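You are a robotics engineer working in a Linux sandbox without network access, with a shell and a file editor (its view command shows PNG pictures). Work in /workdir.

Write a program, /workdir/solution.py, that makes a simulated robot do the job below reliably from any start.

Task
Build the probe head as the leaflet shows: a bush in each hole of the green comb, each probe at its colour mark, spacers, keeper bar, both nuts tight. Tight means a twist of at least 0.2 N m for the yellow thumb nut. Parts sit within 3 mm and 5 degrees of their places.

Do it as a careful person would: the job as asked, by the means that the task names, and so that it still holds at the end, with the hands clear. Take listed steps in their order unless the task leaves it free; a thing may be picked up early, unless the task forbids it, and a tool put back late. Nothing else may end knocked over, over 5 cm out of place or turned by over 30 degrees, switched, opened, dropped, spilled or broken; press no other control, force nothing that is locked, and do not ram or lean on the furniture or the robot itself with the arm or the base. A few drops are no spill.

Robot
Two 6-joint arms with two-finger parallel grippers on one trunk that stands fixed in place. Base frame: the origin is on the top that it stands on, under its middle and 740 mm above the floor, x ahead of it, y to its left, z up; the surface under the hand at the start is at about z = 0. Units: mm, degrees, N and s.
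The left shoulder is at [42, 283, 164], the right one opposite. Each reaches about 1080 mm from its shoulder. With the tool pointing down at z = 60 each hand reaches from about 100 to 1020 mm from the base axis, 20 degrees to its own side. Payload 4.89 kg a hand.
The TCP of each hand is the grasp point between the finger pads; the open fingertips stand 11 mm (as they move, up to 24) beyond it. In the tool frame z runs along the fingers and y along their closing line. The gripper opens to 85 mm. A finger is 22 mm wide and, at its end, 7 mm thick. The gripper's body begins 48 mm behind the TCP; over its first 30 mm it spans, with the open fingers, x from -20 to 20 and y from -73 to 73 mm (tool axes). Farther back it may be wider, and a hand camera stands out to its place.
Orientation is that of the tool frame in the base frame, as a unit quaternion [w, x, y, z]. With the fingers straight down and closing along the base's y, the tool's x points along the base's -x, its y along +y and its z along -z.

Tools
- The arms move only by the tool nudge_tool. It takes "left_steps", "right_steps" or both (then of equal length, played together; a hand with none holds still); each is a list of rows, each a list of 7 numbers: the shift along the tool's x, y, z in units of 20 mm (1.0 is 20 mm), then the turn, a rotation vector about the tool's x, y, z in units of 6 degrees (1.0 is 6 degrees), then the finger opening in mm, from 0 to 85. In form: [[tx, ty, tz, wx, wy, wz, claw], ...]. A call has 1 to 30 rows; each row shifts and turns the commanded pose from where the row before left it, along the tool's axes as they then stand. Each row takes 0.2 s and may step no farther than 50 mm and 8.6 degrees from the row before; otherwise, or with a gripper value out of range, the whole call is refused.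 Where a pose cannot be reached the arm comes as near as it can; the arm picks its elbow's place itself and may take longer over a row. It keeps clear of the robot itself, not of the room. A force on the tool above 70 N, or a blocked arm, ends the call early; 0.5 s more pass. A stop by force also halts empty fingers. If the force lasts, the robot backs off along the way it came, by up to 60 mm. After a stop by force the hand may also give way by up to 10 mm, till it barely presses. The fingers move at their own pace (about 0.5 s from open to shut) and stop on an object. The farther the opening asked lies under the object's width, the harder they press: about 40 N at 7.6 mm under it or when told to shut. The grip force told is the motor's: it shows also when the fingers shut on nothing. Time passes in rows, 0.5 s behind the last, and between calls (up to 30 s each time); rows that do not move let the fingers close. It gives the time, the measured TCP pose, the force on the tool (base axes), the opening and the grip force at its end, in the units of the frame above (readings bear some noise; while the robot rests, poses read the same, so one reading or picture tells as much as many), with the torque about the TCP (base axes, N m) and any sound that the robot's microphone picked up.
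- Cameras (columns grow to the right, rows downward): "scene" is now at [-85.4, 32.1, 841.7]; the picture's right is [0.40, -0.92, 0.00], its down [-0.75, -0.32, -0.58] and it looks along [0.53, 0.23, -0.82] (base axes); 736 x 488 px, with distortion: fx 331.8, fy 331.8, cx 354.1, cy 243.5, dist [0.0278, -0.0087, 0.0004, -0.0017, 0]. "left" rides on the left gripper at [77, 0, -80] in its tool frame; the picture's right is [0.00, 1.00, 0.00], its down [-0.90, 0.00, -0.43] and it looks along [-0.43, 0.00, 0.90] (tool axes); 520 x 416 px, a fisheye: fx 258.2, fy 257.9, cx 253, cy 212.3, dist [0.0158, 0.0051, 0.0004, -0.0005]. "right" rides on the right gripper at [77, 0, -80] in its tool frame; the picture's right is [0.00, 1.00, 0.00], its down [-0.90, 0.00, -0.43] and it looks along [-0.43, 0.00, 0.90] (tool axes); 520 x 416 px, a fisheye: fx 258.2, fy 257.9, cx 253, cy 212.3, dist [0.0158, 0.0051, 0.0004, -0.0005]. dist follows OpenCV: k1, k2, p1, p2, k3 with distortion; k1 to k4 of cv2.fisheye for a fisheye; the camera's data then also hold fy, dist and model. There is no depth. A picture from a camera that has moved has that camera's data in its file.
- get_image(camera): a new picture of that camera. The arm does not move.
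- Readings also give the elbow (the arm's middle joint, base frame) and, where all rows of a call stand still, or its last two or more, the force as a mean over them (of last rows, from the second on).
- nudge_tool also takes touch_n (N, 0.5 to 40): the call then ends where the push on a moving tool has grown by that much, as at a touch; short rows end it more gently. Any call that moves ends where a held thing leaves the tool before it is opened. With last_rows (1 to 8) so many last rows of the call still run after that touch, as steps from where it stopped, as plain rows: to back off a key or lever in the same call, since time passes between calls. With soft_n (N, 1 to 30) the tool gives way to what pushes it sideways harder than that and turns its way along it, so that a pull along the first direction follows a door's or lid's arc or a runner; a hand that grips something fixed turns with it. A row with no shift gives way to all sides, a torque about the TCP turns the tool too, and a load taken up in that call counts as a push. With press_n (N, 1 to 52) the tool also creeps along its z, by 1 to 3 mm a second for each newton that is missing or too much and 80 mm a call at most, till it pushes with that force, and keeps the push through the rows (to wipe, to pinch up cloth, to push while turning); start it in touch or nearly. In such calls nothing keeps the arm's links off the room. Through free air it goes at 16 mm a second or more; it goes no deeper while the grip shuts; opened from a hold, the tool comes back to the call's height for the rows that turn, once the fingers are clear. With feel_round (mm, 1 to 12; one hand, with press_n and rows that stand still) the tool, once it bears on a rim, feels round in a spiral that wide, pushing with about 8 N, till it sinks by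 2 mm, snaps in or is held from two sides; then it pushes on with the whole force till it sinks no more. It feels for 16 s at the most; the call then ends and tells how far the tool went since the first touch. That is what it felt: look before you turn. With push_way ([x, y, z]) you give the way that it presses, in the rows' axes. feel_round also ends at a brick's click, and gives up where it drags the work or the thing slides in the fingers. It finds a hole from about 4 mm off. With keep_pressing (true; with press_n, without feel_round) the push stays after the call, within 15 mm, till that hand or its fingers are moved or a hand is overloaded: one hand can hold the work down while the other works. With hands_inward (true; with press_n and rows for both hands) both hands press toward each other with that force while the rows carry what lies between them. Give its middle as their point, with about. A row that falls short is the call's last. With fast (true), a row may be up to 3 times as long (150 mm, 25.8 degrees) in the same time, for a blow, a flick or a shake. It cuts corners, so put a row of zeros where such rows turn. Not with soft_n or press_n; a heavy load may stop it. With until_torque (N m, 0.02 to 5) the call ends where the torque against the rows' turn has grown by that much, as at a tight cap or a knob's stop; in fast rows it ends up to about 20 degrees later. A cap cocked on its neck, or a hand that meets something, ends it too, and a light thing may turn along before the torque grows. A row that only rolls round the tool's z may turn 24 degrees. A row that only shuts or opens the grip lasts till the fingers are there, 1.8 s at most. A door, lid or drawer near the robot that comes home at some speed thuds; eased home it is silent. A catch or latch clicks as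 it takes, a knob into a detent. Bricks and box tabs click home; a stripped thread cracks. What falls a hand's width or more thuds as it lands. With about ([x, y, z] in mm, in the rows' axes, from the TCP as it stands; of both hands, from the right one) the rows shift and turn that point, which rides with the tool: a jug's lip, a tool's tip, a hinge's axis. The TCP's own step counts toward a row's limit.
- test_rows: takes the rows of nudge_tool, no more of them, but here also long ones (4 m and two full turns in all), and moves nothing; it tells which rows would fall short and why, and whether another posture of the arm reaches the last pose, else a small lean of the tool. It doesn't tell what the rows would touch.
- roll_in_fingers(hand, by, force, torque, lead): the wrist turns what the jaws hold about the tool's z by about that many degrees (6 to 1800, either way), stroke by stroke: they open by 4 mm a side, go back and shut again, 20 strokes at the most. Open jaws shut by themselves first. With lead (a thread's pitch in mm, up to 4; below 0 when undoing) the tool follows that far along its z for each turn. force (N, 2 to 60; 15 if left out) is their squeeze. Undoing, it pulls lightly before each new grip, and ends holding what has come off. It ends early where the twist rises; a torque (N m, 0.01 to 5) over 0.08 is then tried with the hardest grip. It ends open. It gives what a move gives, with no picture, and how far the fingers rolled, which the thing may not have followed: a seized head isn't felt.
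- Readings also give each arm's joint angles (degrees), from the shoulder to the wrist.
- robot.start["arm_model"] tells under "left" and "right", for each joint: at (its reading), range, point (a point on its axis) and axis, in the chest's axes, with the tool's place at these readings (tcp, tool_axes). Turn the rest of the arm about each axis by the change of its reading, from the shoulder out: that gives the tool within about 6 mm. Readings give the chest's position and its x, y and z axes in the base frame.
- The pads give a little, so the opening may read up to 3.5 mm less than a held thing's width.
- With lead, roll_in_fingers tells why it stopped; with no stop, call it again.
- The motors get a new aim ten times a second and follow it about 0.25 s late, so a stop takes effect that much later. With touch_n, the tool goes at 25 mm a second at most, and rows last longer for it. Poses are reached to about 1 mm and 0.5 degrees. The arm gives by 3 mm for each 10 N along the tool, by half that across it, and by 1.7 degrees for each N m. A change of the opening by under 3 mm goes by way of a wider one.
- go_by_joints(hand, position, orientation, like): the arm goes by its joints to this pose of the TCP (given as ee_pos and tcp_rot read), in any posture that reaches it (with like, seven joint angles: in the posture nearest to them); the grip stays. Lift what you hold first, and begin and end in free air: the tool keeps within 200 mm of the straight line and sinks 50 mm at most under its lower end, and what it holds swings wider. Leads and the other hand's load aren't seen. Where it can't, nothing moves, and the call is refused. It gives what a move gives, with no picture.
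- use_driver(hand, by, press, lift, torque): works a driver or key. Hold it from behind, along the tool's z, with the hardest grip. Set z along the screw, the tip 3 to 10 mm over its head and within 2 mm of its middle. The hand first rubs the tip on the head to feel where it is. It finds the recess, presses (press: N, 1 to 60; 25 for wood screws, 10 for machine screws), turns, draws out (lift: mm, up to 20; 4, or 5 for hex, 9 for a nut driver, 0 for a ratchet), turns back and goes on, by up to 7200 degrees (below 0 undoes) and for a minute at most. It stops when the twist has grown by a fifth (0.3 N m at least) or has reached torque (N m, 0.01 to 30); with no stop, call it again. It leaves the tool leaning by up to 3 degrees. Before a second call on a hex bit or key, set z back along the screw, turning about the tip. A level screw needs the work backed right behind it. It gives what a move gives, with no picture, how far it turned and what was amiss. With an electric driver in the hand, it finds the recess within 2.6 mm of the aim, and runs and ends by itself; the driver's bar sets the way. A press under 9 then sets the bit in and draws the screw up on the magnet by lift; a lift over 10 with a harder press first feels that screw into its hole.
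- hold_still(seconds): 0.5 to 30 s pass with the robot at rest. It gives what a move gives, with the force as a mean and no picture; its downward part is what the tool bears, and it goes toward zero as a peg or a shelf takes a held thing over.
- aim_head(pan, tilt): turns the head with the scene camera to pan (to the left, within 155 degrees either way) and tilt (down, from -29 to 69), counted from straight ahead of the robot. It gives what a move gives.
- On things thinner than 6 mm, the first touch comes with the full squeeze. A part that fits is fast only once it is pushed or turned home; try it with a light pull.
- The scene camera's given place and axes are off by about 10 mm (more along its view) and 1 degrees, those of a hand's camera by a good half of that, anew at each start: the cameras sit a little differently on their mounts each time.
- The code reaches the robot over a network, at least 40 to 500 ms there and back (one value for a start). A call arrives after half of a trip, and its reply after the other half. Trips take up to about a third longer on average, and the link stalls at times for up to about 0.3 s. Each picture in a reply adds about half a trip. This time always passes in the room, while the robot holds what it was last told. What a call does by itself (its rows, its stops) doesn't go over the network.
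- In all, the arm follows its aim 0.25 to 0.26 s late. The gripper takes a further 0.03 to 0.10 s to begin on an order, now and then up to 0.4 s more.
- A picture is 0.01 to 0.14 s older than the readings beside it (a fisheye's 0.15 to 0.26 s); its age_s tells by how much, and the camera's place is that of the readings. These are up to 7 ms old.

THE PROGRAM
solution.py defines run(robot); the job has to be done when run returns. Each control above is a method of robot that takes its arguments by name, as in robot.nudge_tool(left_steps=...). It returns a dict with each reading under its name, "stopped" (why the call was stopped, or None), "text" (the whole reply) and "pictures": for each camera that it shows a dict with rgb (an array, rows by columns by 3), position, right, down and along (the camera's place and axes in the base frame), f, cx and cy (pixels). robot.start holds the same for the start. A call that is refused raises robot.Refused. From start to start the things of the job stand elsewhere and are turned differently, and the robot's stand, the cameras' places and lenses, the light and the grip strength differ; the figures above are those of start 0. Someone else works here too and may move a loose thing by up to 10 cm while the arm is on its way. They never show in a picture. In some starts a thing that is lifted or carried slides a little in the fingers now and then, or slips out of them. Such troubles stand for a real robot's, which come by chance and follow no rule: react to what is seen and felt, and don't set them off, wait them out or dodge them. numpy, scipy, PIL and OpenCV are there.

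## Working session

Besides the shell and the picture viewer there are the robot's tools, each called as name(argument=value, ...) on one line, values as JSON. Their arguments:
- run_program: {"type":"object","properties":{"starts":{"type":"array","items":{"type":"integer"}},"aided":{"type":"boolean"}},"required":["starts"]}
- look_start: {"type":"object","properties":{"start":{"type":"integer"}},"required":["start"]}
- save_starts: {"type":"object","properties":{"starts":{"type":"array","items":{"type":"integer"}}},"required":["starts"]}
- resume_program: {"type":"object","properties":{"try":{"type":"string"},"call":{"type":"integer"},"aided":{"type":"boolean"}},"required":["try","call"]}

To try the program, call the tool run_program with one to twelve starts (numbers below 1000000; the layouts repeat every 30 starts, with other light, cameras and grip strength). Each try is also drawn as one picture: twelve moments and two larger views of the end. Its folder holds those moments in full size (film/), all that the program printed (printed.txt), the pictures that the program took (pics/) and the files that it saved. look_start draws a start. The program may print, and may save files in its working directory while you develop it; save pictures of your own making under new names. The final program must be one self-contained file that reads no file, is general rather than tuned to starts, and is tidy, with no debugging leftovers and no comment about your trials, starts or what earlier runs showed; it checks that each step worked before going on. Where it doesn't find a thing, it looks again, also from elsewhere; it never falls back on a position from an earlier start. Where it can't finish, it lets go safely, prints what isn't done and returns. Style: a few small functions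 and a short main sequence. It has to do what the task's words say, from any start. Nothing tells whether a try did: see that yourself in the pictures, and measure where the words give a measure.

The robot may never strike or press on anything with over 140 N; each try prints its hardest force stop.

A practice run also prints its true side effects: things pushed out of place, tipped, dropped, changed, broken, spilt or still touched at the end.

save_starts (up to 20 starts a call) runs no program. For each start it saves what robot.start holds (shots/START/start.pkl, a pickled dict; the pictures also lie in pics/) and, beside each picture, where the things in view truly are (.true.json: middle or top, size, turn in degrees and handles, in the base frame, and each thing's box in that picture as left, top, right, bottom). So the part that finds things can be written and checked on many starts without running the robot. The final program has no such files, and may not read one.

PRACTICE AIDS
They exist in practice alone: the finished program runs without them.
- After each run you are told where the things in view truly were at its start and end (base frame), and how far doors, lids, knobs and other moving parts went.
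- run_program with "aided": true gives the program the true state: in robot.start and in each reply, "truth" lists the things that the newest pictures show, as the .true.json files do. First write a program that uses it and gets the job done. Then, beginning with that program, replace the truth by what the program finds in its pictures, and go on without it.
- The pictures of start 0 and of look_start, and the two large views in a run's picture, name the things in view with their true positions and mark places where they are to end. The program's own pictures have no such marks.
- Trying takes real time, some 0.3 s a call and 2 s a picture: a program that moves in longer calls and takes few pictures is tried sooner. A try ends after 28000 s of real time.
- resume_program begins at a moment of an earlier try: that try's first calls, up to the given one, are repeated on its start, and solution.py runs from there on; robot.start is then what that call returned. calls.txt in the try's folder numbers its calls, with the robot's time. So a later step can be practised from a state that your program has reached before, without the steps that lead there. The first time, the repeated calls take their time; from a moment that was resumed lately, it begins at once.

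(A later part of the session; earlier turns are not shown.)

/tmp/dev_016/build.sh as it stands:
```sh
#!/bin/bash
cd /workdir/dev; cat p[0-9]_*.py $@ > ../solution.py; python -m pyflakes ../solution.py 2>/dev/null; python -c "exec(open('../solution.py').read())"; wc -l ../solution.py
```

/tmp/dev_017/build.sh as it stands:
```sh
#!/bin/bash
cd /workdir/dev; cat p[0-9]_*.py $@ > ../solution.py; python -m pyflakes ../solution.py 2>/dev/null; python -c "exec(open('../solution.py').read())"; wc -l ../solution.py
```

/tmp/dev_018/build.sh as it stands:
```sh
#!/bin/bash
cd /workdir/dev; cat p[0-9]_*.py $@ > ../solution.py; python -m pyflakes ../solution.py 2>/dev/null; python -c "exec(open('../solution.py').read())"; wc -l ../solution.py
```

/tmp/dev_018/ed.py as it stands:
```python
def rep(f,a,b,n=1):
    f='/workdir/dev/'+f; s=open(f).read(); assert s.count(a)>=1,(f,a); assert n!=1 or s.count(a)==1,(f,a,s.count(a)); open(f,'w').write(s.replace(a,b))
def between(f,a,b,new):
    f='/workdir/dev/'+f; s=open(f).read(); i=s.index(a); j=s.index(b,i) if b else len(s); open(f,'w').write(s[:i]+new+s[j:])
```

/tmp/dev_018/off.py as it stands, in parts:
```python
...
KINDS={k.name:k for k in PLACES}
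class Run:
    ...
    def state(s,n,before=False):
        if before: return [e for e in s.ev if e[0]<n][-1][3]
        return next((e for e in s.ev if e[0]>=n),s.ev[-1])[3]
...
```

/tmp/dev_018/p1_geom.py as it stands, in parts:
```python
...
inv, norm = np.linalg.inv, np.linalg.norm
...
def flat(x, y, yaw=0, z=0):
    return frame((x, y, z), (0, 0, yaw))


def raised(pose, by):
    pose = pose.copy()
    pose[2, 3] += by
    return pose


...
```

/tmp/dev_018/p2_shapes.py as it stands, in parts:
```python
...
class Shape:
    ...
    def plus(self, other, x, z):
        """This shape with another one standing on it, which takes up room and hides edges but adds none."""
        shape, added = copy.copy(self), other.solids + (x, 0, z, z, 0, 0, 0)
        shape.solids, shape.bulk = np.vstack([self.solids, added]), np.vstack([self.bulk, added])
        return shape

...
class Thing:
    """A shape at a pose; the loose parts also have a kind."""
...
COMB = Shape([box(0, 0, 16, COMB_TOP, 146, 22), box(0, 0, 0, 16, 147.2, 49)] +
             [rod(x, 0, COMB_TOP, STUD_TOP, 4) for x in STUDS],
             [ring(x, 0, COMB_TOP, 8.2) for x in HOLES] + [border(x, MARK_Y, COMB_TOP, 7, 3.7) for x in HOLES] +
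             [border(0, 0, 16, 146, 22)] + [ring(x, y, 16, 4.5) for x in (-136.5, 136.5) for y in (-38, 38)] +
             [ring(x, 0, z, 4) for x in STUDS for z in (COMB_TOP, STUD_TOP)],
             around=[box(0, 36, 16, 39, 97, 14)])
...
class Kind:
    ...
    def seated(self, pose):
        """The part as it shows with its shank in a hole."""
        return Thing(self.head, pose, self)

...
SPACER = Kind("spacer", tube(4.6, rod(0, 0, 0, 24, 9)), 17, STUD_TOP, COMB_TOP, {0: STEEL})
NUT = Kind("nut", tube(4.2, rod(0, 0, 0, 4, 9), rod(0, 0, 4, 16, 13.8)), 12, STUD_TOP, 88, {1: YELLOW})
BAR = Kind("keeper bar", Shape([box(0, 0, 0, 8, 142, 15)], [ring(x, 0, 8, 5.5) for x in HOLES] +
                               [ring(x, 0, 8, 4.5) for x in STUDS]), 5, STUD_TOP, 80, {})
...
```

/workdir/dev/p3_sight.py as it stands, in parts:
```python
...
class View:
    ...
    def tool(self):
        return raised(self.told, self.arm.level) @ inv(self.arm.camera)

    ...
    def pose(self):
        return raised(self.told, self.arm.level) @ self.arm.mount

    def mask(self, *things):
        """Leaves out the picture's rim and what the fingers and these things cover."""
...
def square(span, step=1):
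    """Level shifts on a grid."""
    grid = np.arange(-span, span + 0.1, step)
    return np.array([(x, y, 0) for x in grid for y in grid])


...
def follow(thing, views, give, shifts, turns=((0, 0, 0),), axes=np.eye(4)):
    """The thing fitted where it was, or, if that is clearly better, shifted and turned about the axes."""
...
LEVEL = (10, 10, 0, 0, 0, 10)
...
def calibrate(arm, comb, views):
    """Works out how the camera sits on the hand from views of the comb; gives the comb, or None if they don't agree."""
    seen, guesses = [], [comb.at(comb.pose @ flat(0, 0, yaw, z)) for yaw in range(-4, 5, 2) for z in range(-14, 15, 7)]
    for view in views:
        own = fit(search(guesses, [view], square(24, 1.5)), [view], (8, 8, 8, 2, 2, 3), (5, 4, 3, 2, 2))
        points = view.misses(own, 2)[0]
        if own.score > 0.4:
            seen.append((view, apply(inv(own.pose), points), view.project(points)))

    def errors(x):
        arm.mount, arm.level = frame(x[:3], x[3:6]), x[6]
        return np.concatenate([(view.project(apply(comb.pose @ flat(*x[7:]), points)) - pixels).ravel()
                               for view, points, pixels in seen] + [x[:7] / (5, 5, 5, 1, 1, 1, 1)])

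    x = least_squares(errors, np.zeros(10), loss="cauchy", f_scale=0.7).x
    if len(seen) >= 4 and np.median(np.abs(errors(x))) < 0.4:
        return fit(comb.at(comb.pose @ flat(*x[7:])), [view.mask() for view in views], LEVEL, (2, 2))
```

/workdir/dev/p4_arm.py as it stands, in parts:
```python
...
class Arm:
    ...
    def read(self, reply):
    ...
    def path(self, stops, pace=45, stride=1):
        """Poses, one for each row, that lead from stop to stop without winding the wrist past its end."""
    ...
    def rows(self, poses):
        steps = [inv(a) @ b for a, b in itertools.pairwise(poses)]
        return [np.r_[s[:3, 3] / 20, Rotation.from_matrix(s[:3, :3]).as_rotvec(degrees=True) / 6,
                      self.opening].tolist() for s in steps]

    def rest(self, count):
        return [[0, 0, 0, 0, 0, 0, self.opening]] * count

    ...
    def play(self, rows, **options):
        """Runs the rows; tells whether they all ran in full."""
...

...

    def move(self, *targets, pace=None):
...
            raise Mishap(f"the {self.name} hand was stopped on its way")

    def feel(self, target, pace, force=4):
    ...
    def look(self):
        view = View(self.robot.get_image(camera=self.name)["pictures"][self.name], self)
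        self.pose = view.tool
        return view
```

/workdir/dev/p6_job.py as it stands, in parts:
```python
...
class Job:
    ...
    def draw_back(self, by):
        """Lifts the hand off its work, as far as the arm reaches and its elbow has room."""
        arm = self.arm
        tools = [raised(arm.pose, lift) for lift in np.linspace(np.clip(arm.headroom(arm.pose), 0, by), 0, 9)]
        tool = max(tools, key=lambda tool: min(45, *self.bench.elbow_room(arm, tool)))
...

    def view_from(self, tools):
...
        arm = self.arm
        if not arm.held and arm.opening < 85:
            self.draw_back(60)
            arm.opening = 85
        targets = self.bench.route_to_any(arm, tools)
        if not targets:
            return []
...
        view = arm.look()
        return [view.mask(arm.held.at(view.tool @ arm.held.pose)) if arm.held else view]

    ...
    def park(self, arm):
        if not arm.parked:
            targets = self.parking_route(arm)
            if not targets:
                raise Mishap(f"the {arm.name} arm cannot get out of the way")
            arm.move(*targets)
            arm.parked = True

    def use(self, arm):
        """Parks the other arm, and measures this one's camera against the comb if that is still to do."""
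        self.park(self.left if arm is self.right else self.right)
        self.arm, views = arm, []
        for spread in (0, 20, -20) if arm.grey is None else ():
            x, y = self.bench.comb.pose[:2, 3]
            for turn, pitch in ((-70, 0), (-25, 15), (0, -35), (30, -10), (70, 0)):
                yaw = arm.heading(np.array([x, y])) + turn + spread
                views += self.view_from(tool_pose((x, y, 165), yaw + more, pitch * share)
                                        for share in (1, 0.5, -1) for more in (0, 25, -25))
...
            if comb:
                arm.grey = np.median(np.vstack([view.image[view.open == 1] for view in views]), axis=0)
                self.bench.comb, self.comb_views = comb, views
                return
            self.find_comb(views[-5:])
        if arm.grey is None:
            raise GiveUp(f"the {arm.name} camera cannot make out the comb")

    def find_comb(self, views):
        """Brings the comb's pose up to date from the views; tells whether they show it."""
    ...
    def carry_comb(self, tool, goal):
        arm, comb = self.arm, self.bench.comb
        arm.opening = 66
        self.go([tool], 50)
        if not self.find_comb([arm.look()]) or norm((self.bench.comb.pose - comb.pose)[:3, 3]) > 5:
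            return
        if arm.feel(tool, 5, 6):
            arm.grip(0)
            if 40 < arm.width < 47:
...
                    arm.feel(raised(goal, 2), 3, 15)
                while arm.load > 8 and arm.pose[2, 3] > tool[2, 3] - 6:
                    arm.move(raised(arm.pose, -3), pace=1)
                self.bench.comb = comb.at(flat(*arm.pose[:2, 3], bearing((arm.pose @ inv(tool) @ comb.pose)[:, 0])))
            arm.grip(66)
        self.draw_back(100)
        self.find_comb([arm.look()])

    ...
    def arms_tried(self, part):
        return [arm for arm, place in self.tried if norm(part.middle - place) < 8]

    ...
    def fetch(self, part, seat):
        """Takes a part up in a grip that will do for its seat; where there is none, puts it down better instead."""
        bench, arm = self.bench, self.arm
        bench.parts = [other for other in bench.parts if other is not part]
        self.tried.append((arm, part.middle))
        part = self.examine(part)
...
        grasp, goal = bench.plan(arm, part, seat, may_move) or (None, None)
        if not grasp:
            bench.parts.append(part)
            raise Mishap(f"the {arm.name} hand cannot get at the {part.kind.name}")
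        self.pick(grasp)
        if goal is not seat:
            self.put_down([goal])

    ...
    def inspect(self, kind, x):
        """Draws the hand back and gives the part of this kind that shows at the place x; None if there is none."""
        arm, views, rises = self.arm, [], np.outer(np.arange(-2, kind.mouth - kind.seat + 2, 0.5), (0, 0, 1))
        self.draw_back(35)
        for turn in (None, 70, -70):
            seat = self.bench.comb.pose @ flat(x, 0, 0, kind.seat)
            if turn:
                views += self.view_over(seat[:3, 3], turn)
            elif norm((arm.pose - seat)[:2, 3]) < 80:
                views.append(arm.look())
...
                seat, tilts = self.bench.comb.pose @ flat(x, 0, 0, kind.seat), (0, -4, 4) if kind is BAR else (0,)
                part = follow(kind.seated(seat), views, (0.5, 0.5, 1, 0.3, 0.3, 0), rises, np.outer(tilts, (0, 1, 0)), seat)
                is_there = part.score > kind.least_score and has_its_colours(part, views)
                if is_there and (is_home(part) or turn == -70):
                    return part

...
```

```bash
cd /workdir; diff -rq dev /tmp/dev_018; cat > /tmp/e3.py <<'E'
exec(open('/workdir/dev/ed.py').read())
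rep('p6_job.py','''            comb = calibrate(arm, self.bench.comb, views)
''','''            rough = calibrate(arm, self.bench.comb, views)
            comb = calibrate(arm, rough or self.bench.comb, views)
''')
rep('p3_sight.py','for yaw in (-4, -2, 0, 2, 4) for z in (-6, 0, 6)]','for yaw in range(-4, 5, 2) for z in range(-14, 15, 7)]')
rep('p4_arm.py','''    def move(self, *targets, pace=None):
        pace = pace or (25 if self.held else 45)
        if not self.play(self.rows(self.path([self.pose, *targets], pace)) + self.rest(2)):
            raise''','''    def travel(self, *targets, pace=None):
        """Moves by way of the targets; tells whether it got there."""
        return self.play(self.rows(self.path([self.pose, *targets], pace or (25 if self.held else 45))) + self.rest(2))

    def move(self, *targets, pace=None):
        if not self.travel(*targets, pace=pace):
            raise''')
rep('p6_job.py','        arm.play(arm.rows(arm.path([arm.pose, tool], 12)) + arm.rest(2))\n','        arm.travel(tool, pace=12)\n')
rep('p6_job.py','''        """A picture from the first of the poses that can be reached, in a list; none if there is no such pose."""''',
 '''        """A picture from the first of the poses that has a route, or from as near as the hand gets, in a list; or none."""''')
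rep('p6_job.py','''        arm.move(*targets)
        view = arm.look()''','''        arm.travel(*targets)
        view = arm.look()''')
rep('p6_job.py','''                arm.move(raised(tool, 16), pace=4)
                if arm.play(arm.rows(arm.path([arm.pose, raised(goal, arm.pose[2, 3] - tool[2, 3])], 10))):
''','''                if arm.travel(raised(tool, 16), pace=4) and arm.travel(raised(goal, arm.pose[2, 3] - tool[2, 3]), pace=10):
''')
rep('p6_job.py','''            if views and self.find_comb(views):
                seat, tilts''','''            if views and self.find_comb([copy.copy(view).mask(kind.seated(seat)) for view in views]):
                seat, tilts''')
rep('p6_job.py','may_move = self.arms_tried(part).count(arm) > 1 or not part.is_upright','may_move = self.arms_tried(part).count(arm) > 1 or not part.is_upright or part.kind is NUT')
E
python /tmp/e3.py; dev/build.sh tail.py
cat > /tmp/v12.py <<'E'
exec(open('/workdir/dev/off.py').read())
import os,re,sys
cases=[('018_start97','left'),('018_start63','right'),('018_start64','right'),('017_start22','right'),('015_start45','right'),('017_start20','left'),('017_start27','right'),('018_start73','left'),('015_start32','left'),('018_start58','right'),('015_start47','left'),('018_start55','right')]
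for run,name in cases[int(sys.argv[1])::2]:
    r=Run(run); ns=[n for n in r.pics if r.log[n][1]['tag'].endswith('/use') and r.log[n][1]['camera']==name][:5]
    vs=[r.view(n) for n in ns]; arm=vs[0].arm; comb=Thing(r.comb(ns[0]).shape,r.state(ns[0],True)['comb'][1] if r.state(ns[0],True)['comb'] else r.comb(ns[0]).pose)
    l0,m0=arm.level,arm.mount[:3,3].copy(); arm.level,arm.mount=0,np.eye(4)
    for v in vs: v.arm=arm; v.mask()
    res=[]; t=time.time()
    for k in range(2):
        c=calibrate(arm,comb,vs); res.append('None' if not c else '%.1f d%.1f s%.2f'%(arm.level,norm(arm.mount[:3,3]-m0),c.score)); comb=c or comb
    print(run,name,m0.round(),round(l0,1),res,round(time.time()-t),flush=True)
E
(OMP_NUM_THREADS=1 timeout 570 python /tmp/v12.py 0 > /tmp/o0.txt 2>&1 & OMP_NUM_THREADS=1 timeout 570 python /tmp/v12.py 1 > /tmp/o1.txt 2>&1; wait); cat /tmp/o0.txt /tmp/o1.txt
```

```text
1609 ../solution.py
018_start97 left [ 3. -2. 15.] 2.4 ['0.4 d2.4 s0.72', '0.5 d2.4 s0.72'] 19
018_start64 right [ -6.  -1. -19.] 0.4 ['0.3 d0.3 s0.58', '0.4 d0.4 s0.58'] 15
015_start45 right [-2. -6.  9.] -0.5 ['-0.7 d0.5 s0.54', '-0.5 d0.4 s0.54'] 16
017_start27 right [ -5.   3. -13.] -0.6 ['-0.1 d1.6 s0.60', '-0.0 d1.4 s0.60'] 15
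015_start32 left [ 3. -4. -3.] 0.7 ['0.7 d0.0 s0.58', '0.7 d0.0 s0.58'] 21
015_start47 left [ 5. -1.  8.] 1.1 ['1.1 d0.0 s0.61', '1.1 d0.0 s0.61'] 19
018_start63 right [-3. -1. 16.] -0.4 ['-0.3 d0.2 s0.55', '-0.3 d0.3 s0.55'] 15
017_start22 right [  0.  -3. -15.] -0.3 ['0.0 d0.3 s0.55', '0.0 d0.2 s0.55'] 17
017_start20 left [ 10.  -5. -18.] 0.9 ['1.1 d0.3 s0.69', '1.1 d0.4 s0.69'] 21
018_start73 left [-1. -2. 11.] 1.1 ['1.1 d0.0 s0.62', '1.1 d0.2 s0.62'] 21
018_start58 right [-2.  3.  1.] -0.3 ['-0.3 d0.0 s0.53', '-0.3 d0.2 s0.53'] 16
018_start55 right [-2.  2. -3.] -0.4 ['-0.4 d0.0 s0.54', '-0.4 d0.1 s0.54'] 14
```

```bash
cd /workdir; cat > /tmp/v13.py <<'E'
exec(open('/workdir/dev/off.py').read())
import os,re,sys
# inspect: comb fit with and without masking the expected part
for f in sorted(glob.glob('/workdir/runs/018_*'))[int(sys.argv[1])::2]:
    r=Run(os.path.basename(f)); ev=r.ev; out={}
    for i,e in enumerate(ev):
        if e[1]=='inspect' and e[2]=='in':
            o=next(x for x in ev[i:] if x[1]=='inspect' and x[2]=='out'); st=e[3]
            ns=[n for n in r.pics if e[0]<n<=o[0]]
            if not ns: continue
            k,x=st['steps'][len(st['built'])]; kind=KINDS[k]
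            if kind not in (BAR,NUT,SPACER) and len(st['built']) not in (0,5,6,11): continue
            sh=COMB
            for kk,xx in st['built']: sh=sh.plus(KINDS[kk].head,xx,KINDS[kk].seat)
            comb=Thing(sh,st['comb'][1]); vs=[r.view(n) for n in ns]; seat=comb.pose@flat(x,0,0,kind.seat)
            a=follow(comb,vs,LEVEL,square(5)); b=follow(comb,[copy.copy(v).mask(kind.seated(seat)) for v in vs],LEVEL,square(5))
            out.setdefault(k[:2],[]).append('%d>%d/%.1f'%(100*a.score,100*b.score,norm((a.pose-b.pose)[:3,3])))
    print(os.path.basename(f)[9:],' '.join('%s:%s'%(k,','.join(v)) for k,v in out.items()),flush=True)
E
(OMP_NUM_THREADS=1 timeout 570 python /tmp/v13.py 0 > /tmp/o2.txt 2>&1 & OMP_NUM_THREADS=1 timeout 570 python /tmp/v13.py 1 > /tmp/o3.txt 2>&1; wait); cat /tmp/o2.txt /tmp/o3.txt
```

```text
50 bu:64>67/0.0,43>49/0.0 re:53>53/0.0,52>52/0.0 bl:57>61/0.0 sp:51>56/0.1,49>48/0.0,49>48/0.0,49>49/0.0,49>49/0.0,49>49/0.0,49>54/0.1 ke:33>52/0.6 nu:48>53/0.2,46>51/0.1
55 bu:66>69/0.0,50>53/0.2 re:61>65/0.0 bl:59>59/0.0 sp:55>63/0.0,48>51/0.0 ke:36>52/0.1 nu:50>57/0.4,42>43/0.0,50>52/0.0,40>43/0.1
60 bu:70>74/0.0,62>66/0.0 re:61>61/0.1 bl:48>48/0.0 sp:61>68/0.0,49>49/0.0,52>54/0.1 ke:36>53/0.4 nu:51>54/0.4,45>49/0.2
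64 bu:64>70/0.0,57>59/0.0 re:62>64/0.1 bl:57>57/0.0 sp:51>57/0.0,46>54/0.1 ke:35>56/0.1 nu:44>51/0.8,44>45/0.1,46>48/0.0,35>40/0.2
73 bu:71>75/0.0,53>56/0.0 re:62>65/0.0 bl:57>57/0.0 sp:56>63/0.1,55>54/0.0,55>54/0.0,52>52/0.0,49>54/0.0 ke:33>54/0.2 nu:50>56/0.3,42>45/0.3,40>45/0.3
78 bu:61>66/0.0,50>51/0.0 re:62>65/0.0 bl:58>58/0.0 sp:55>63/0.4,42>46/0.1 ke:35>50/0.2 nu:42>44/0.1,50>58/0.2,42>43/0.1,42>42/0.0,44>46/0.0,46>52/0.3
54 bu:69>74/0.0,57>60/0.0 re:62>65/0.0 bl:50>50/0.0 sp:48>56/0.0,40>44/0.1 ke:32>51/0.2 nu:47>55/0.7,48>54/0.2
58 bu:65>68/0.0,60>63/0.0 re:50>50/0.0,50>51/0.0,55>55/0.0 bl:62>66/0.0 sp:48>52/0.0,54>62/0.0 ke:35>50/0.1 nu:45>47/0.1,40>43/0.1,45>47/0.2,49>50/0.1,42>47/0.1
63 bu:64>66/0.0,57>61/0.1 re:55>55/0.0 bl:53>56/0.2 sp:47>50/0.1,41>45/0.0 ke:37>56/0.2 nu:34>38/0.1,44>50/0.1
65 bu:73>77/0.0,56>62/0.0 re:64>68/0.0 bl:49>49/0.0 sp:62>69/0.1,44>47/0.1 ke:35>53/0.1 nu:39>43/0.1,50>54/0.1
74 bu:69>73/0.0,53>55/0.1 re:61>65/0.0 bl:52>52/0.0 sp:53>59/0.1,43>49/0.2 ke:36>53/0.1 nu:40>48/0.2,35>35/0.0,51>58/0.3
97 bu:49>51/0.1,44>49/0.0 re:54>54/0.0 bl:59>61/0.1 sp:54>59/0.0,41>45/0.0 ke:25>40/0.2,26>40/0.4,32>42/0.6 nu:50>52/0.1,50>52/0.1,39>40/0.1,40>41/0.1,42>46/0.7,34>46/3.7
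```

```bash
cd /workdir; rm -rf /tmp/dev_019; cp -r dev /tmp/dev_019; dev/build.sh tail.py
```

```text
1609 ../solution.py
```

run_program(starts=[121,122,126,128,129,130,131,132,135,136,137,139])

```text
start 121: the program ran to its end; ended at 812 s after 487 calls; force stops 0; side effects: none; picture: runs/019_start121/film.png
truly, at the start (base frame, mm): green probe comb middle [244.0, 66.0, 49.0], turned -8.0 degrees; insulating bush middle [350.0, 515.0, 27.0], turned -83.0 degrees; red contact probe middle [318.0, -105.0, 50.0], turned -90.0 degrees; insulating bush middle [318.0, 415.0, 29.0], turned -90.0 degrees; black contact probe middle [378.0, -105.0, 50.0], turned -90.0 degrees; insulating bush middle [337.0, 296.0, 19.0], turned 159.0 degrees; red contact probe middle [318.0, -165.0, 50.0], turned -90.0 degrees; insulating bush middle [426.0, 538.0, 10.0], turned 151.0 degrees; black contact probe middle [378.0, -165.0, 50.0], turned -90.0 degrees; insulating bush middle [443.0, 440.0, 19.0], turned -14.0 degrees; red contact probe middle [318.0, -225.0, 50.0], turned -90.0 degrees; insulating bush middle [418.0, 280.0, 10.0], turned 99.0 degrees; black contact probe middle [378.0, -225.0, 50.0], turned -90.0 degrees; keeper bar middle [248.0, 455.0, 22.0], turned -90.0 degrees; steel spacer middle [109.0, -51.0, 12.0], turned -17.0 degrees; steel spacer middle [245.0, -129.0, 20.0], turned 170.0 degrees
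truly, at the end (base frame, mm): green probe comb middle [244.0, 66.0, 49.0], turned -8.0 degrees; insulating bush middle [261.0, 63.0, 47.0], turned -144.0 degrees; red contact probe middle [296.0, 59.0, 62.0], turned -138.0 degrees; insulating bush middle [155.0, 78.0, 47.0], turned -122.0 degrees; black contact probe middle [261.0, 63.0, 62.0], turned -122.0 degrees; insulating bush middle [226.0, 68.0, 47.0], turned 149.0 degrees; red contact probe middle [155.0, 78.0, 62.0], turned -121.0 degrees; insulating bush middle [332.0, 54.0, 47.0], turned -31.0 degrees; black contact probe middle [190.0, 74.0, 62.0], turned -119.0 degrees; insulating bush middle [191.0, 74.0, 47.0], turned -39.0 degrees; red contact probe middle [226.0, 67.0, 62.0], turned -107.0 degrees; insulating bush middle [297.0, 59.0, 47.0], turned -179.0 degrees; black contact probe middle [331.0, 54.0, 62.0], turned -109.0 degrees; keeper bar middle [249.0, 456.0, 22.0], turned -90.0 degrees; steel spacer middle [370.0, 48.0, 68.0], turned -140.0 degrees; steel spacer middle [117.0, 84.0, 68.0], turned 126.0 degrees
769s put_down (22, array([290., 180.,   0.]), np.float64(1.0))
Trying again: the left hand finds no clear way.
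#482 769s put_down (22, array([290., 180.,   0.]), np.float64(1.0))
Trying again: the left hand finds no clear way.
#482 769s put_down (22, array([290., 180.,   0.]), np.float64(1.0))
Trying again: the left hand finds no clear way.
Not done: the keeper bar could not be fitted. Still to be fitted: keeper bar, nut, nut.
#482 769s put_down (22, array([290., 180.,   0.]), np.float64(1.0))
   #483 800s [] nudge z 46.7 [ 0.3  0.6 -0.6] stopped in row 5 (left hand): TOUCH
#487 812s cpu 186
............................................................................................................................................................................................................................................................................................................................................................................................................................................................................................................................................................................................................................................................................................................................................................................................................................................................................................................................................................................................................................................................................................................................................................................................................................................................................................................................................................................................................................................................................................................................................................................................................................................................................................................................................................................................................................................................................................................................................................................

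start 122: the program ran to its end; ended at 1306 s after 613 calls; force stops 0; side effects: none; picture: runs/019_start122/film.png
truly, at the start (base frame, mm): green probe comb middle [306.0, 264.0, 49.0], turned -5.0 degrees; insulating bush middle [368.0, 575.0, 29.0], turned -90.0 degrees; red contact probe middle [368.0, -5.0, 50.0], turned -90.0 degrees; insulating bush middle [368.0, 515.0, 29.0], turned -90.0 degrees; black contact probe middle [428.0, -5.0, 50.0], turned -90.0 degrees; insulating bush middle [368.0, 455.0, 29.0], turned -90.0 degrees; red contact probe middle [368.0, -65.0, 50.0], turned -90.0 degrees; insulating bush middle [475.0, 578.0, 19.0], turned -7.0 degrees; black contact probe middle [428.0, -65.0, 50.0], turned -90.0 degrees; insulating bush middle [428.0, 515.0, 29.0], turned -90.0 degrees; red contact probe middle [368.0, -125.0, 50.0], turned -90.0 degrees; insulating bush middle [396.0, 406.0, 27.0], turned -142.0 degrees; black contact probe middle [428.0, -125.0, 50.0], turned -90.0 degrees; keeper bar middle [298.0, 555.0, 22.0], turned -90.0 degrees; steel spacer middle [322.0, -14.0, 20.0], turned -45.0 degrees; steel spacer middle [238.0, -42.0, 12.0], turned 14.0 degrees
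truly, at the end (base frame, mm): green probe comb middle [326.0, 244.0, 49.0], turned 25.0 degrees; red contact probe middle [308.0, 236.0, 62.0], turned -110.0 degrees; black contact probe middle [341.0, 252.0, 62.0], turned -93.0 degrees; red contact probe middle [244.0, 207.0, 62.0], turned -92.0 degrees; black contact probe middle [276.0, 221.0, 62.0], turned -94.0 degrees; red contact probe middle [374.0, 267.0, 62.0], turned -93.0 degrees; black contact probe middle [407.0, 282.0, 62.0], turned -94.0 degrees; keeper bar middle [326.0, 244.0, 84.0], turned -155.0 degrees; yellow thumb nut middle [442.0, 298.0, 96.0], turned 63.0 degrees; yellow thumb nut middle [210.0, 190.0, 96.0], turned 91.0 degrees; teal t-shirt middle [330.0, -478.0, 48.0], its own corners (two of the hem, then the upper outer ends) [[339.0, -572.0, 7.0], [312.0, -468.0, 6.0], [460.0, -559.0, 16.0], [271.0, -547.0, 5.0]], the middle of its top edge [363.0, -368.0, 9.0], 12% lying open; laundry bin middle [353.0, -470.0, 45.0], turned 0.0 degrees; probe kit board middle [358.0, -105.0, 27.0], turned -90.0 degrees
ain, or is held from two sides; the commanded pose is now the measured one
   #606 1204s ['screw_down'] roll_ z 121.9 [-0.7  0.2  0.2] fingers rolled: 1020.0 | strokes: 7
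   #607 1273s ['screw_down'] roll_ z 119.1 [ 0.8 -0.1  0.1] fingers rolled: 1080.0 | strokes: 7
   #608 1296s ['screw_down'] roll_ z 119.2 [0.4 0.4 0.1] fingers rolled: 100.0 | strokes: 3 | stopped: the twist at the wrist rose to the torque asked for
#608 1296s screw_down ('[441.9 298.2 118.9] yaw 40 p -0.6 l 0.1', [-128, 128]) 
#611 1299s inspect nut [442.9 299.3  87.2] t0 s0.70 
The probe head is built.
#613 1306s cpu 193
............................................................................................................................................................................................................................................................................................................................................................................................................................................................................................................................................................................................................................................................................................................................................................................................................................................................................................................................................................................................................................................................................................................................................................................................................................................................................................................................................................................................................................................................................................................................................................................................................................................................................................................................................................................................................................................................................................................................................................................

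start 126: the program ran to its end; ended at 1399 s after 739 calls; force stops 0; side effects: none; picture: runs/019_start126/film.png
truly, at the start (base frame, mm): green probe comb middle [135.0, 131.0, 49.0], turned -9.0 degrees; insulating bush middle [268.0, 475.0, 29.0], turned -90.0 degrees; red contact probe middle [268.0, -105.0, 50.0], turned -90.0 degrees; insulating bush middle [268.0, 415.0, 29.0], turned -90.0 degrees; black contact probe middle [328.0, -105.0, 50.0], turned -90.0 degrees; insulating bush middle [268.0, 355.0, 29.0], turned -90.0 degrees; red contact probe middle [268.0, -165.0, 50.0], turned -90.0 degrees; insulating bush middle [374.0, 512.0, 19.0], turned 85.0 degrees; black contact probe middle [328.0, -165.0, 50.0], turned -90.0 degrees; insulating bush middle [368.0, 372.0, 19.0], turned 76.0 degrees; red contact probe middle [268.0, -225.0, 50.0], turned -90.0 degrees; insulating bush middle [387.0, 325.0, 19.0], turned 105.0 degrees; black contact probe middle [328.0, -225.0, 50.0], turned -90.0 degrees; keeper bar middle [198.0, 455.0, 22.0], turned -90.0 degrees; steel spacer middle [93.0, -93.0, 12.0], turned -145.0 degrees; steel spacer middle [188.0, -193.0, 20.0], turned 15.0 degrees
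truly, at the end (base frame, mm): green probe comb middle [224.0, 130.0, 49.0], turned -10.0 degrees; insulating bush middle [206.0, 134.0, 47.0], turned -142.0 degrees; red contact probe middle [135.0, 145.0, 62.0], turned -139.0 degrees; insulating bush middle [134.0, 145.0, 47.0], turned -124.0 degrees; black contact probe middle [241.0, 127.0, 62.0], turned -122.0 degrees; insulating bush middle [170.0, 140.0, 47.0], turned -92.0 degrees; red contact probe middle [206.0, 134.0, 62.0], turned -132.0 degrees; insulating bush middle [241.0, 127.0, 47.0], turned 43.0 degrees; black contact probe middle [170.0, 140.0, 62.0], turned -116.0 degrees; insulating bush middle [312.0, 115.0, 47.0], turned 66.0 degrees; red contact probe middle [276.0, 121.0, 62.0], turned -116.0 degrees; insulating bush middle [276.0, 121.0, 47.0], turned 91.0 degrees; black contact probe middle [312.0, 115.0, 62.0], turned -115.0 degrees; keeper bar middle [223.0, 130.0, 84.0], turned 170.0 degrees; steel spacer middle [349.0, 108.0, 68.0], turned 120.0 degrees; steel spacer middle [97.0, 153.0, 68.0], turned -34.0 degrees
, or is held from two sides; the commanded pose is now the measured one
   #732 1300s ['screw_down'] roll_ z 121.7 [-0.6  0.5 -0.3] fingers rolled: 990.0 | strokes: 7
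   #733 1368s ['screw_down'] roll_ z 118.0 [-0.3  0.1  0.2] fingers rolled: 1080.0 | strokes: 7
   #734 1391s ['screw_down'] roll_ z 117.5 [ 0.5 -0.5  0.1] fingers rolled: 124.0 | strokes: 3 | stopped: the twist at the wrist rose to the torque asked for
#734 1391s screw_down ('[349.6 108.5 117.1] yaw -14 p 0.6 l -0.0', [-128, 128]) 
#737 1394s inspect nut [350.4 107.9  87.1] t0 s0.67 
The probe head is built.
#739 1399s cpu 188
............................................................................................................................................................................................................................................................................................................................................................................................................................................................................................................................................................................................................................................................................................................................................................................................................................................................................................................................................................................................................................................................................................................................................................................................................................................................................................................................................................................................................................................................................................................................................................................................................................................................................................................................................................................................................................................................................................................................................................................

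start 128: the program ran to its end; ended at 1412 s after 692 calls; force stops 0; side effects: none; picture: runs/019_start128/film.png
truly, at the start (base frame, mm): green probe comb middle [221.0, 165.0, 49.0], turned 168.0 degrees; insulating bush middle [368.0, 525.0, 29.0], turned -90.0 degrees; red contact probe middle [368.0, -55.0, 50.0], turned -90.0 degrees; insulating bush middle [368.0, 465.0, 29.0], turned -90.0 degrees; black contact probe middle [428.0, -55.0, 50.0], turned -90.0 degrees; insulating bush middle [368.0, 405.0, 29.0], turned -90.0 degrees; red contact probe middle [368.0, -115.0, 50.0], turned -90.0 degrees; insulating bush middle [468.0, 540.0, 19.0], turned -58.0 degrees; black contact probe middle [428.0, -115.0, 50.0], turned -90.0 degrees; insulating bush middle [461.0, 463.0, 29.0], turned -150.0 degrees; red contact probe middle [368.0, -175.0, 50.0], turned -90.0 degrees; insulating bush middle [488.0, 328.0, 19.0], turned 105.0 degrees; black contact probe middle [428.0, -175.0, 50.0], turned -90.0 degrees; keeper bar middle [298.0, 505.0, 22.0], turned -90.0 degrees; steel spacer middle [239.0, -87.0, 12.0], turned 14.0 degrees; steel spacer middle [316.0, -154.0, 20.0], turned 144.0 degrees
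truly, at the end (base frame, mm): green probe comb middle [240.0, 133.0, 49.0], turned 168.0 degrees; insulating bush middle [258.0, 130.0, 47.0], turned -139.0 degrees; red contact probe middle [329.0, 114.0, 62.0], turned -137.0 degrees; insulating bush middle [293.0, 122.0, 47.0], turned -140.0 degrees; insulating bush middle [329.0, 114.0, 47.0], turned -124.0 degrees; red contact probe middle [258.0, 130.0, 62.0], turned -124.0 degrees; insulating bush middle [153.0, 152.0, 47.0], turned -82.0 degrees; black contact probe middle [294.0, 122.0, 62.0], turned -127.0 degrees; insulating bush middle [188.0, 145.0, 47.0], turned 172.0 degrees; red contact probe middle [188.0, 145.0, 62.0], turned -127.0 degrees; insulating bush middle [223.0, 137.0, 47.0], turned 87.0 degrees; black contact probe middle [223.0, 137.0, 62.0], turned -122.0 degrees; keeper bar middle [241.0, 132.0, 84.0], turned 168.0 degrees; steel spacer middle [365.0, 106.0, 68.0], turned -33.0 degrees; yellow thumb nut middle [115.0, 160.0, 96.0], turned -64.0 degrees; yellow thumb nut middle [366.0, 106.0, 96.0], turned -31.0 degrees
ain, or is held from two sides; the commanded pose is now the measured one
   #685 1311s ['screw_down'] roll_ z 121.7 [-0.1 -0.3 -0.9] fingers rolled: 970.0 | strokes: 6
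   #686 1380s ['screw_down'] roll_ z 118.7 [-0.2  0.2 -0.5] fingers rolled: 1080.0 | strokes: 7
   #687 1404s ['screw_down'] roll_ z 118.4 [ 0.5  0.  -0.3] fingers rolled: 148.0 | strokes: 3 | stopped: the twist at the wrist rose to the torque asked for
#687 1404s screw_down ('[115.2 159.5 117.9] yaw 4 p 0.2 l 0.4', [-128, 128]) 
#690 1406s inspect nut [115.6 159.8  87.4] t0 s0.70 
The probe head is built.
#692 1412s cpu 262
............................................................................................................................................................................................................................................................................................................................................................................................................................................................................................................................................................................................................................................................................................................................................................................................................................................................................................................................................................................................................................................................................................................................................................................................................................................................................................................................................................................................................................................................................................................................................................................................................................................................................................................................................................................................................................................................................................................................................................................

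start 129: the program ran to its end; ended at 1433 s after 625 calls; force stops 0; side effects: none; picture: runs/019_start129/film.png
truly, at the start (base frame, mm): green probe comb middle [208.0, 220.0, 49.0], turned 44.0 degrees; insulating bush middle [368.0, 575.0, 29.0], turned -90.0 degrees; red contact probe middle [368.0, -5.0, 50.0], turned -90.0 degrees; insulating bush middle [367.0, 454.0, 29.0], turned -19.0 degrees; black contact probe middle [428.0, -5.0, 50.0], turned -90.0 degrees; insulating bush middle [413.0, 358.0, 19.0], turned 101.0 degrees; red contact probe middle [368.0, -65.0, 50.0], turned -90.0 degrees; insulating bush middle [481.0, 597.0, 19.0], turned 98.0 degrees; black contact probe middle [428.0, -65.0, 50.0], turned -90.0 degrees; insulating bush middle [473.0, 513.0, 19.0], turned 69.0 degrees; red contact probe middle [368.0, -125.0, 50.0], turned -90.0 degrees; insulating bush middle [471.0, 425.0, 19.0], turned 175.0 degrees; black contact probe middle [428.0, -125.0, 50.0], turned -90.0 degrees; keeper bar middle [298.0, 555.0, 22.0], turned -90.0 degrees; steel spacer middle [246.0, -4.0, 8.0], turned -88.0 degrees; steel spacer middle [324.0, -96.0, 20.0], turned -65.0 degrees
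truly, at the end (base frame, mm): green probe comb middle [236.0, 200.0, 49.0], turned 44.0 degrees; insulating bush middle [197.0, 161.0, 47.0], turned -107.0 degrees; red contact probe middle [171.0, 136.0, 62.0], turned -76.0 degrees; insulating bush middle [171.0, 137.0, 47.0], turned -9.0 degrees; black contact probe middle [300.0, 262.0, 62.0], turned -91.0 degrees; insulating bush middle [223.0, 188.0, 47.0], turned 136.0 degrees; red contact probe middle [223.0, 187.0, 62.0], turned -79.0 degrees; insulating bush middle [248.0, 213.0, 47.0], turned 98.0 degrees; black contact probe middle [198.0, 162.0, 62.0], turned -71.0 degrees; insulating bush middle [274.0, 238.0, 47.0], turned 112.0 degrees; red contact probe middle [274.0, 238.0, 62.0], turned -66.0 degrees; insulating bush middle [300.0, 262.0, 47.0], turned -145.0 degrees; black contact probe middle [248.0, 213.0, 62.0], turned -68.0 degrees; keeper bar middle [236.0, 199.0, 84.0], turned -135.0 degrees; steel spacer middle [144.0, 110.0, 68.0], turned -23.0 degrees; yellow thumb nut middle [144.0, 110.0, 96.0], turned -91.0 degrees
_down'] roll_ z 115.8 [-0.6  0.2  1.2] fingers rolled: 90.0 | strokes: 2
#613 1396s screw_down ('[327.2 289.  116.8] yaw -95 p 0.5 l -0.6', [-128]) 
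#616 1399s inspect nut [327.2 288.4  87.1] t0 s0.65 
#616 1399s screw_again (128, np.float64(-0.8728799900015218))
   #620 1418s ['screw_down'] roll_ z 117.4 [-0.1  0.4  0.8] fingers rolled: 11.0 | strokes: 2 | stopped: the twist at the wrist rose to the torque asked for
#620 1418s screw_down ('[327.3 289.  118.4] yaw -24 p 0.2 l -0.1', [-128, 128]) 
#622 1420s inspect nut [328.  288.3  87.2] t0 s0.71 
The probe head is built.
#625 1433s cpu 161
............................................................................................................................................................................................................................................................................................................................................................................................................................................................................................................................................................................................................................................................................................................................................................................................................................................................................................................................................................................................................................................................................................................................................................................................................................................................................................................................................................................................................................................................................................................................................................................................................................................................................................................................................................................................................................................................................................................................................................................

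start 130: the program ran to its end; ended at 1573 s after 674 calls; force stops 0; side effects: none; picture: runs/019_start130/film.png
truly, at the start (base frame, mm): green probe comb middle [247.0, 152.0, 49.0], turned -148.0 degrees; insulating bush middle [391.0, 509.0, 29.0], turned -47.0 degrees; red contact probe middle [368.0, -105.0, 50.0], turned -90.0 degrees; insulating bush middle [368.0, 415.0, 29.0], turned -90.0 degrees; black contact probe middle [428.0, -105.0, 50.0], turned -90.0 degrees; insulating bush middle [368.0, 355.0, 29.0], turned -90.0 degrees; red contact probe middle [368.0, -165.0, 50.0], turned -90.0 degrees; insulating bush middle [473.0, 517.0, 19.0], turned 1.0 degrees; black contact probe middle [428.0, -165.0, 50.0], turned -90.0 degrees; insulating bush middle [487.0, 414.0, 19.0], turned 48.0 degrees; red contact probe middle [368.0, -225.0, 50.0], turned -90.0 degrees; insulating bush middle [431.0, 244.0, 19.0], turned -68.0 degrees; black contact probe middle [428.0, -225.0, 50.0], turned -90.0 degrees; keeper bar middle [298.0, 455.0, 22.0], turned -90.0 degrees; steel spacer middle [285.0, -67.0, 20.0], turned 48.0 degrees; steel spacer middle [203.0, -134.0, 12.0], turned 30.0 degrees
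truly, at the end (base frame, mm): green probe comb middle [246.0, 151.0, 49.0], turned -148.0 degrees; red contact probe middle [263.0, 161.0, 62.0], turned -77.0 degrees; black contact probe middle [170.0, 104.0, 62.0], turned -90.0 degrees; red contact probe middle [322.0, 199.0, 62.0], turned -84.0 degrees; black contact probe middle [292.0, 180.0, 62.0], turned -70.0 degrees; red contact probe middle [201.0, 122.0, 62.0], turned -50.0 degrees; black contact probe middle [231.0, 142.0, 62.0], turned -60.0 degrees; keeper bar middle [246.0, 152.0, 84.0], turned -148.0 degrees; yellow thumb nut middle [355.0, 220.0, 96.0], turned 22.0 degrees; yellow thumb nut middle [138.0, 83.0, 96.0], turned -10.0 degrees; teal t-shirt middle [331.0, -578.0, 48.0], its own corners (two of the hem, then the upper outer ends) [[339.0, -672.0, 7.0], [312.0, -567.0, 6.0], [460.0, -658.0, 16.0], [271.0, -647.0, 5.0]], the middle of its top edge [363.0, -468.0, 9.0], 12% lying open; laundry bin middle [353.0, -570.0, 45.0], turned 0.0 degrees; probe kit board middle [358.0, -205.0, 27.0], turned -90.0 degrees; probe head leaflet middle [592.0, -114.0, 133.0], turned -93.0 degrees
n, or is held from two sides; the commanded pose is now the measured one
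   #667 1470s ['screw_down'] roll_ z 121.3 [ 0.4 -0.2 -0.4] fingers rolled: 1020.0 | strokes: 7
   #668 1541s ['screw_down'] roll_ z 117.6 [-0.1 -0.4 -0.7] fingers rolled: 1080.0 | strokes: 7
   #669 1563s ['screw_down'] roll_ z 117.2 [-0.2  0.2  0. ] fingers rolled: 63.0 | strokes: 3 | stopped: the twist at the wrist rose to the torque asked for
#669 1563s screw_down ('[137.4  83.3 116.7] yaw 13 p 0.3 l -0.3', [-128, 128]) 
#672 1566s inspect nut [138.   82.8  87.4] t0 s0.66 
The probe head is built.
#674 1572s cpu 146
..................................................................................................................................................................................................................................................................................................................................................................................................................................................................................................................................................................................................................................................................................................................................................................................................................................................................................................................................................................................................................................................................................................................................................................................................................................................................................................................................................................................................................................................................................................................................................................................................................................................................................................................................................................................................................................................................................................................................................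..........................

start 131: the program ran to its end; ended at 1720 s after 768 calls; force stops 0; side effects: none; picture: runs/019_start131/film.png
truly, at the start (base frame, mm): green probe comb middle [261.0, 188.0, 49.0], turned -12.0 degrees; insulating bush middle [361.0, 568.0, 29.0], turned -92.0 degrees; red contact probe middle [368.0, -5.0, 50.0], turned -90.0 degrees; insulating bush middle [359.0, 508.0, 29.0], turned -92.0 degrees; black contact probe middle [428.0, -5.0, 50.0], turned -90.0 degrees; insulating bush middle [344.0, 413.0, 28.0], turned -87.0 degrees; red contact probe middle [368.0, -65.0, 50.0], turned -90.0 degrees; insulating bush middle [421.0, 566.0, 29.0], turned -92.0 degrees; black contact probe middle [428.0, -65.0, 50.0], turned -90.0 degrees; insulating bush middle [419.0, 506.0, 29.0], turned -92.0 degrees; red contact probe middle [368.0, -125.0, 50.0], turned -90.0 degrees; insulating bush middle [409.0, 372.0, 10.0], turned 175.0 degrees; black contact probe middle [428.0, -125.0, 50.0], turned -90.0 degrees; keeper bar middle [291.0, 550.0, 22.0], turned -92.0 degrees; steel spacer middle [175.0, -20.0, 12.0], turned 15.0 degrees; steel spacer middle [330.0, -103.0, 20.0], turned 70.0 degrees
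truly, at the end (base frame, mm): green probe comb middle [281.0, 166.0, 49.0], turned 0.0 degrees; red contact probe middle [190.0, 167.0, 62.0], turned -134.0 degrees; black contact probe middle [298.0, 165.0, 62.0], turned -132.0 degrees; red contact probe middle [334.0, 164.0, 62.0], turned -129.0 degrees; black contact probe middle [370.0, 165.0, 62.0], turned -107.0 degrees; red contact probe middle [262.0, 166.0, 62.0], turned -129.0 degrees; black contact probe middle [226.0, 166.0, 62.0], turned -105.0 degrees; keeper bar middle [281.0, 165.0, 84.0], turned 180.0 degrees; yellow thumb nut middle [153.0, 167.0, 96.0], turned 117.0 degrees; yellow thumb nut middle [408.0, 165.0, 96.0], turned 130.0 degrees; teal t-shirt middle [330.0, -478.0, 48.0], its own corners (two of the hem, then the upper outer ends) [[339.0, -572.0, 7.0], [312.0, -468.0, 6.0], [460.0, -559.0, 16.0], [271.0, -547.0, 5.0]], the middle of its top edge [363.0, -368.0, 9.0], 12% lying open; laundry bin middle [353.0, -470.0, 45.0], turned 0.0 degrees; probe kit board middle [358.0, -105.0, 27.0], turned -90.0 degrees
in, or is held from two sides; the commanded pose is now the measured one
   #761 1617s ['screw_down'] roll_ z 120.5 [0.3 0.2 0.4] fingers rolled: 1000.0 | strokes: 7
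   #762 1686s ['screw_down'] roll_ z 117.9 [-0.8 -0.8  0.7] fingers rolled: 1080.0 | strokes: 7
   #763 1710s ['screw_down'] roll_ z 117.3 [-0.3  1.2  0.1] fingers rolled: 101.0 | strokes: 3 | stopped: the twist at the wrist rose to the torque asked for
#763 1710s screw_down ('[407.8 164.7 117. ] yaw 17 p -0.8 l -0.1', [-128, 128]) 
#766 1713s inspect nut [408.5 164.9  87.5] t0 s0.68 
The probe head is built.
#768 1720s cpu 214
............................................................................................................................................................................................................................................................................................................................................................................................................................................................................................................................................................................................................................................................................................................................................................................................................................................................................................................................................................................................................................................................................................................................................................................................................................................................................................................................................................................................................................................................................................................................................................................................................................................................................................................................................................................................................................................................................................................................................................................

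start 132: the program ran to its end; ended at 1439 s after 576 calls; force stops 0; side effects: none; picture: runs/019_start132/film.png
truly, at the start (base frame, mm): green probe comb middle [274.0, 176.0, 49.0], turned 173.0 degrees; insulating bush middle [364.0, 515.0, 27.0], turned -124.0 degrees; red contact probe middle [368.0, -105.0, 50.0], turned -90.0 degrees; insulating bush middle [368.0, 415.0, 29.0], turned -90.0 degrees; black contact probe middle [428.0, -105.0, 50.0], turned -90.0 degrees; insulating bush middle [343.0, 315.0, 27.0], turned 162.0 degrees; red contact probe middle [368.0, -165.0, 50.0], turned -90.0 degrees; insulating bush middle [436.0, 517.0, 27.0], turned -119.0 degrees; black contact probe middle [428.0, -165.0, 50.0], turned -90.0 degrees; insulating bush middle [428.0, 415.0, 29.0], turned -90.0 degrees; red contact probe middle [368.0, -225.0, 50.0], turned -90.0 degrees; insulating bush middle [455.0, 295.0, 19.0], turned -31.0 degrees; black contact probe middle [428.0, -225.0, 50.0], turned -90.0 degrees; keeper bar middle [298.0, 455.0, 22.0], turned -90.0 degrees; steel spacer middle [294.0, -42.0, 8.0], turned -6.0 degrees; steel spacer middle [281.0, -191.0, 20.0], turned 0.0 degrees
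truly, at the end (base frame, mm): green probe comb middle [273.0, 156.0, 49.0], turned 173.0 degrees; red contact probe middle [219.0, 162.0, 62.0], turned -122.0 degrees; insulating bush middle [362.0, 145.0, 47.0], turned -119.0 degrees; black contact probe middle [184.0, 167.0, 62.0], turned -121.0 degrees; red contact probe middle [362.0, 145.0, 62.0], turned -119.0 degrees; black contact probe middle [326.0, 149.0, 62.0], turned -119.0 degrees; insulating bush middle [326.0, 149.0, 47.0], turned -119.0 degrees; red contact probe middle [291.0, 154.0, 62.0], turned -107.0 degrees; black contact probe middle [256.0, 159.0, 62.0], turned -107.0 degrees; keeper bar middle [274.0, 156.0, 84.0], turned 173.0 degrees; steel spacer middle [400.0, 140.0, 68.0], turned -32.0 degrees; yellow thumb nut middle [146.0, 171.0, 96.0], turned -18.0 degrees; yellow thumb nut middle [400.0, 140.0, 96.0], turned -146.0 degrees; teal t-shirt middle [330.0, -578.0, 48.0], its own corners (two of the hem, then the upper outer ends) [[339.0, -672.0, 7.0], [312.0, -568.0, 6.0], [460.0, -659.0, 16.0], [271.0, -647.0, 5.0]], the middle of its top edge [363.0, -468.0, 9.0], 12% lying open; laundry bin middle [353.0, -570.0, 45.0], turned 0.0 degrees; probe kit board middle [358.0, -205.0, 27.0], turned -90.0 degrees
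in, or is held from two sides; the commanded pose is now the measured one
   #569 1334s ['screw_down'] roll_ z 120.9 [ 0.3  0.2 -0.5] fingers rolled: 970.0 | strokes: 6
   #570 1394s ['screw_down'] roll_ z 117.6 [-0.1  1.4  0.6] fingers rolled: 900.0 | strokes: 6
   #571 1428s ['screw_down'] roll_ z 116.4 [-0.2  0.2 -0.8] fingers rolled: 324.0 | strokes: 4 | stopped: the twist at the wrist rose to the torque asked for
#571 1428s screw_down ('[146.3 171.7 116.4] yaw 6 p -0.0 l -0.6', [-128, 128]) 
#574 1432s inspect nut [147.6 171.3  87. ] t0 s0.68 
The probe head is built.
#576 1439s cpu 126
.........................................................................................................................................................................................................................................................................................................................................................................................................................................................................................................................................................................................................................................................................................................................................................................................................................................................................................................................................................................................................................................................................................................................................................................................................................................................................................................................................................................................................................................................................................................................................................................................................................................................................................................................................................................................................................................................................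...................................................................................................

start 135: the program ran to its end; ended at 1210 s after 579 calls; force stops 0; side effects: none; picture: runs/019_start135/film.png
truly, at the start (base frame, mm): green probe comb middle [314.0, 265.0, 49.0], turned -120.0 degrees; insulating bush middle [361.0, 633.0, 29.0], turned -87.0 degrees; red contact probe middle [368.0, 45.0, 50.0], turned -90.0 degrees; insulating bush middle [364.0, 573.0, 29.0], turned -87.0 degrees; black contact probe middle [428.0, 45.0, 50.0], turned -90.0 degrees; insulating bush middle [406.0, 482.0, 29.0], turned -128.0 degrees; red contact probe middle [368.0, -15.0, 50.0], turned -90.0 degrees; insulating bush middle [421.0, 636.0, 29.0], turned -87.0 degrees; black contact probe middle [428.0, -15.0, 50.0], turned -90.0 degrees; insulating bush middle [463.0, 579.0, 19.0], turned -156.0 degrees; red contact probe middle [368.0, -75.0, 50.0], turned -90.0 degrees; insulating bush middle [472.0, 425.0, 19.0], turned 26.0 degrees; black contact probe middle [428.0, -75.0, 50.0], turned -90.0 degrees; keeper bar middle [292.0, 609.0, 22.0], turned -87.0 degrees; steel spacer middle [278.0, 65.0, 20.0], turned -138.0 degrees; steel spacer middle [320.0, 15.0, 20.0], turned 135.0 degrees
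truly, at the end (base frame, mm): green probe comb middle [314.0, 265.0, 49.0], turned -120.0 degrees; black contact probe middle [341.0, 312.0, 62.0], turned -65.0 degrees; red contact probe middle [323.0, 281.0, 62.0], turned -68.0 degrees; black contact probe middle [267.0, 187.0, 62.0], turned -67.0 degrees; insulating bush middle [267.0, 187.0, 47.0], turned -98.0 degrees; red contact probe middle [286.0, 218.0, 62.0], turned -64.0 degrees; black contact probe middle [304.0, 249.0, 62.0], turned -64.0 degrees; keeper bar middle [314.0, 265.0, 84.0], turned -120.0 degrees; steel spacer middle [250.0, 155.0, 68.0], turned -127.0 degrees; yellow thumb nut middle [378.0, 376.0, 96.0], turned -133.0 degrees; yellow thumb nut middle [249.0, 155.0, 96.0], turned -53.0 degrees; teal t-shirt middle [330.0, -428.0, 48.0], its own corners (two of the hem, then the upper outer ends) [[339.0, -522.0, 7.0], [312.0, -418.0, 6.0], [460.0, -509.0, 16.0], [271.0, -497.0, 5.0]], the middle of its top edge [363.0, -318.0, 9.0], 12% lying open; laundry bin middle [353.0, -420.0, 45.0], turned 0.0 degrees; probe kit board middle [358.0, -55.0, 27.0], turned -90.0 degrees
 since the first touch: [0.4, 0.7, -0.7] | stopped in row 5 (left hand): it sank and bears again, or is held from two sides; the commanded pose is now the measured one
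   #572 1119s ['screw_down'] roll_ z 121.5 [-0.5 -0.3  0. ] fingers rolled: 1140.0 | strokes: 7
   #573 1195s ['screw_down'] roll_ z 117.6 [0.3 0.5 0.4] fingers rolled: 1044.0 | strokes: 8 | stopped: the twist at the wrist rose to the torque asked for
#573 1195s screw_down ('[248.2 153.9 117.9] yaw -122 p -0.8 l 0.0', [-128, 128]) 
#576 1198s inspect nut [248.  154.8  86.7] t0 s0.74 
The probe head is built.
#579 1210s cpu 200
............................................................................................................................................................................................................................................................................................................................................................................................................................................................................................................................................................................................................................................................................................................................................................................................................................................................................................................................................................................................................................................................................................................................................................................................................................................................................................................................................................................................................................................................................................................................................................................................................................................................................................................................................................................................................................................................................................................................................................................

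start 136: the program ran to its end; ended at 1266 s after 559 calls; force stops 0; side effects: none; picture: runs/019_start136/film.png
truly, at the start (base frame, mm): green probe comb middle [258.0, 252.0, 49.0], turned 138.0 degrees; insulating bush middle [368.0, 625.0, 29.0], turned -90.0 degrees; red contact probe middle [368.0, 45.0, 50.0], turned -90.0 degrees; insulating bush middle [368.0, 565.0, 29.0], turned -90.0 degrees; black contact probe middle [428.0, 45.0, 50.0], turned -90.0 degrees; insulating bush middle [397.0, 355.0, 10.0], turned 140.0 degrees; red contact probe middle [368.0, -15.0, 50.0], turned -90.0 degrees; insulating bush middle [470.0, 644.0, 19.0], turned -53.0 degrees; black contact probe middle [428.0, -15.0, 50.0], turned -90.0 degrees; insulating bush middle [466.0, 571.0, 19.0], turned -83.0 degrees; red contact probe middle [368.0, -75.0, 50.0], turned -90.0 degrees; insulating bush middle [493.0, 480.0, 19.0], turned 32.0 degrees; black contact probe middle [428.0, -75.0, 50.0], turned -90.0 degrees; keeper bar middle [298.0, 605.0, 22.0], turned -90.0 degrees; steel spacer middle [296.0, 73.0, 20.0], turned 32.0 degrees; steel spacer middle [169.0, 24.0, 12.0], turned 122.0 degrees
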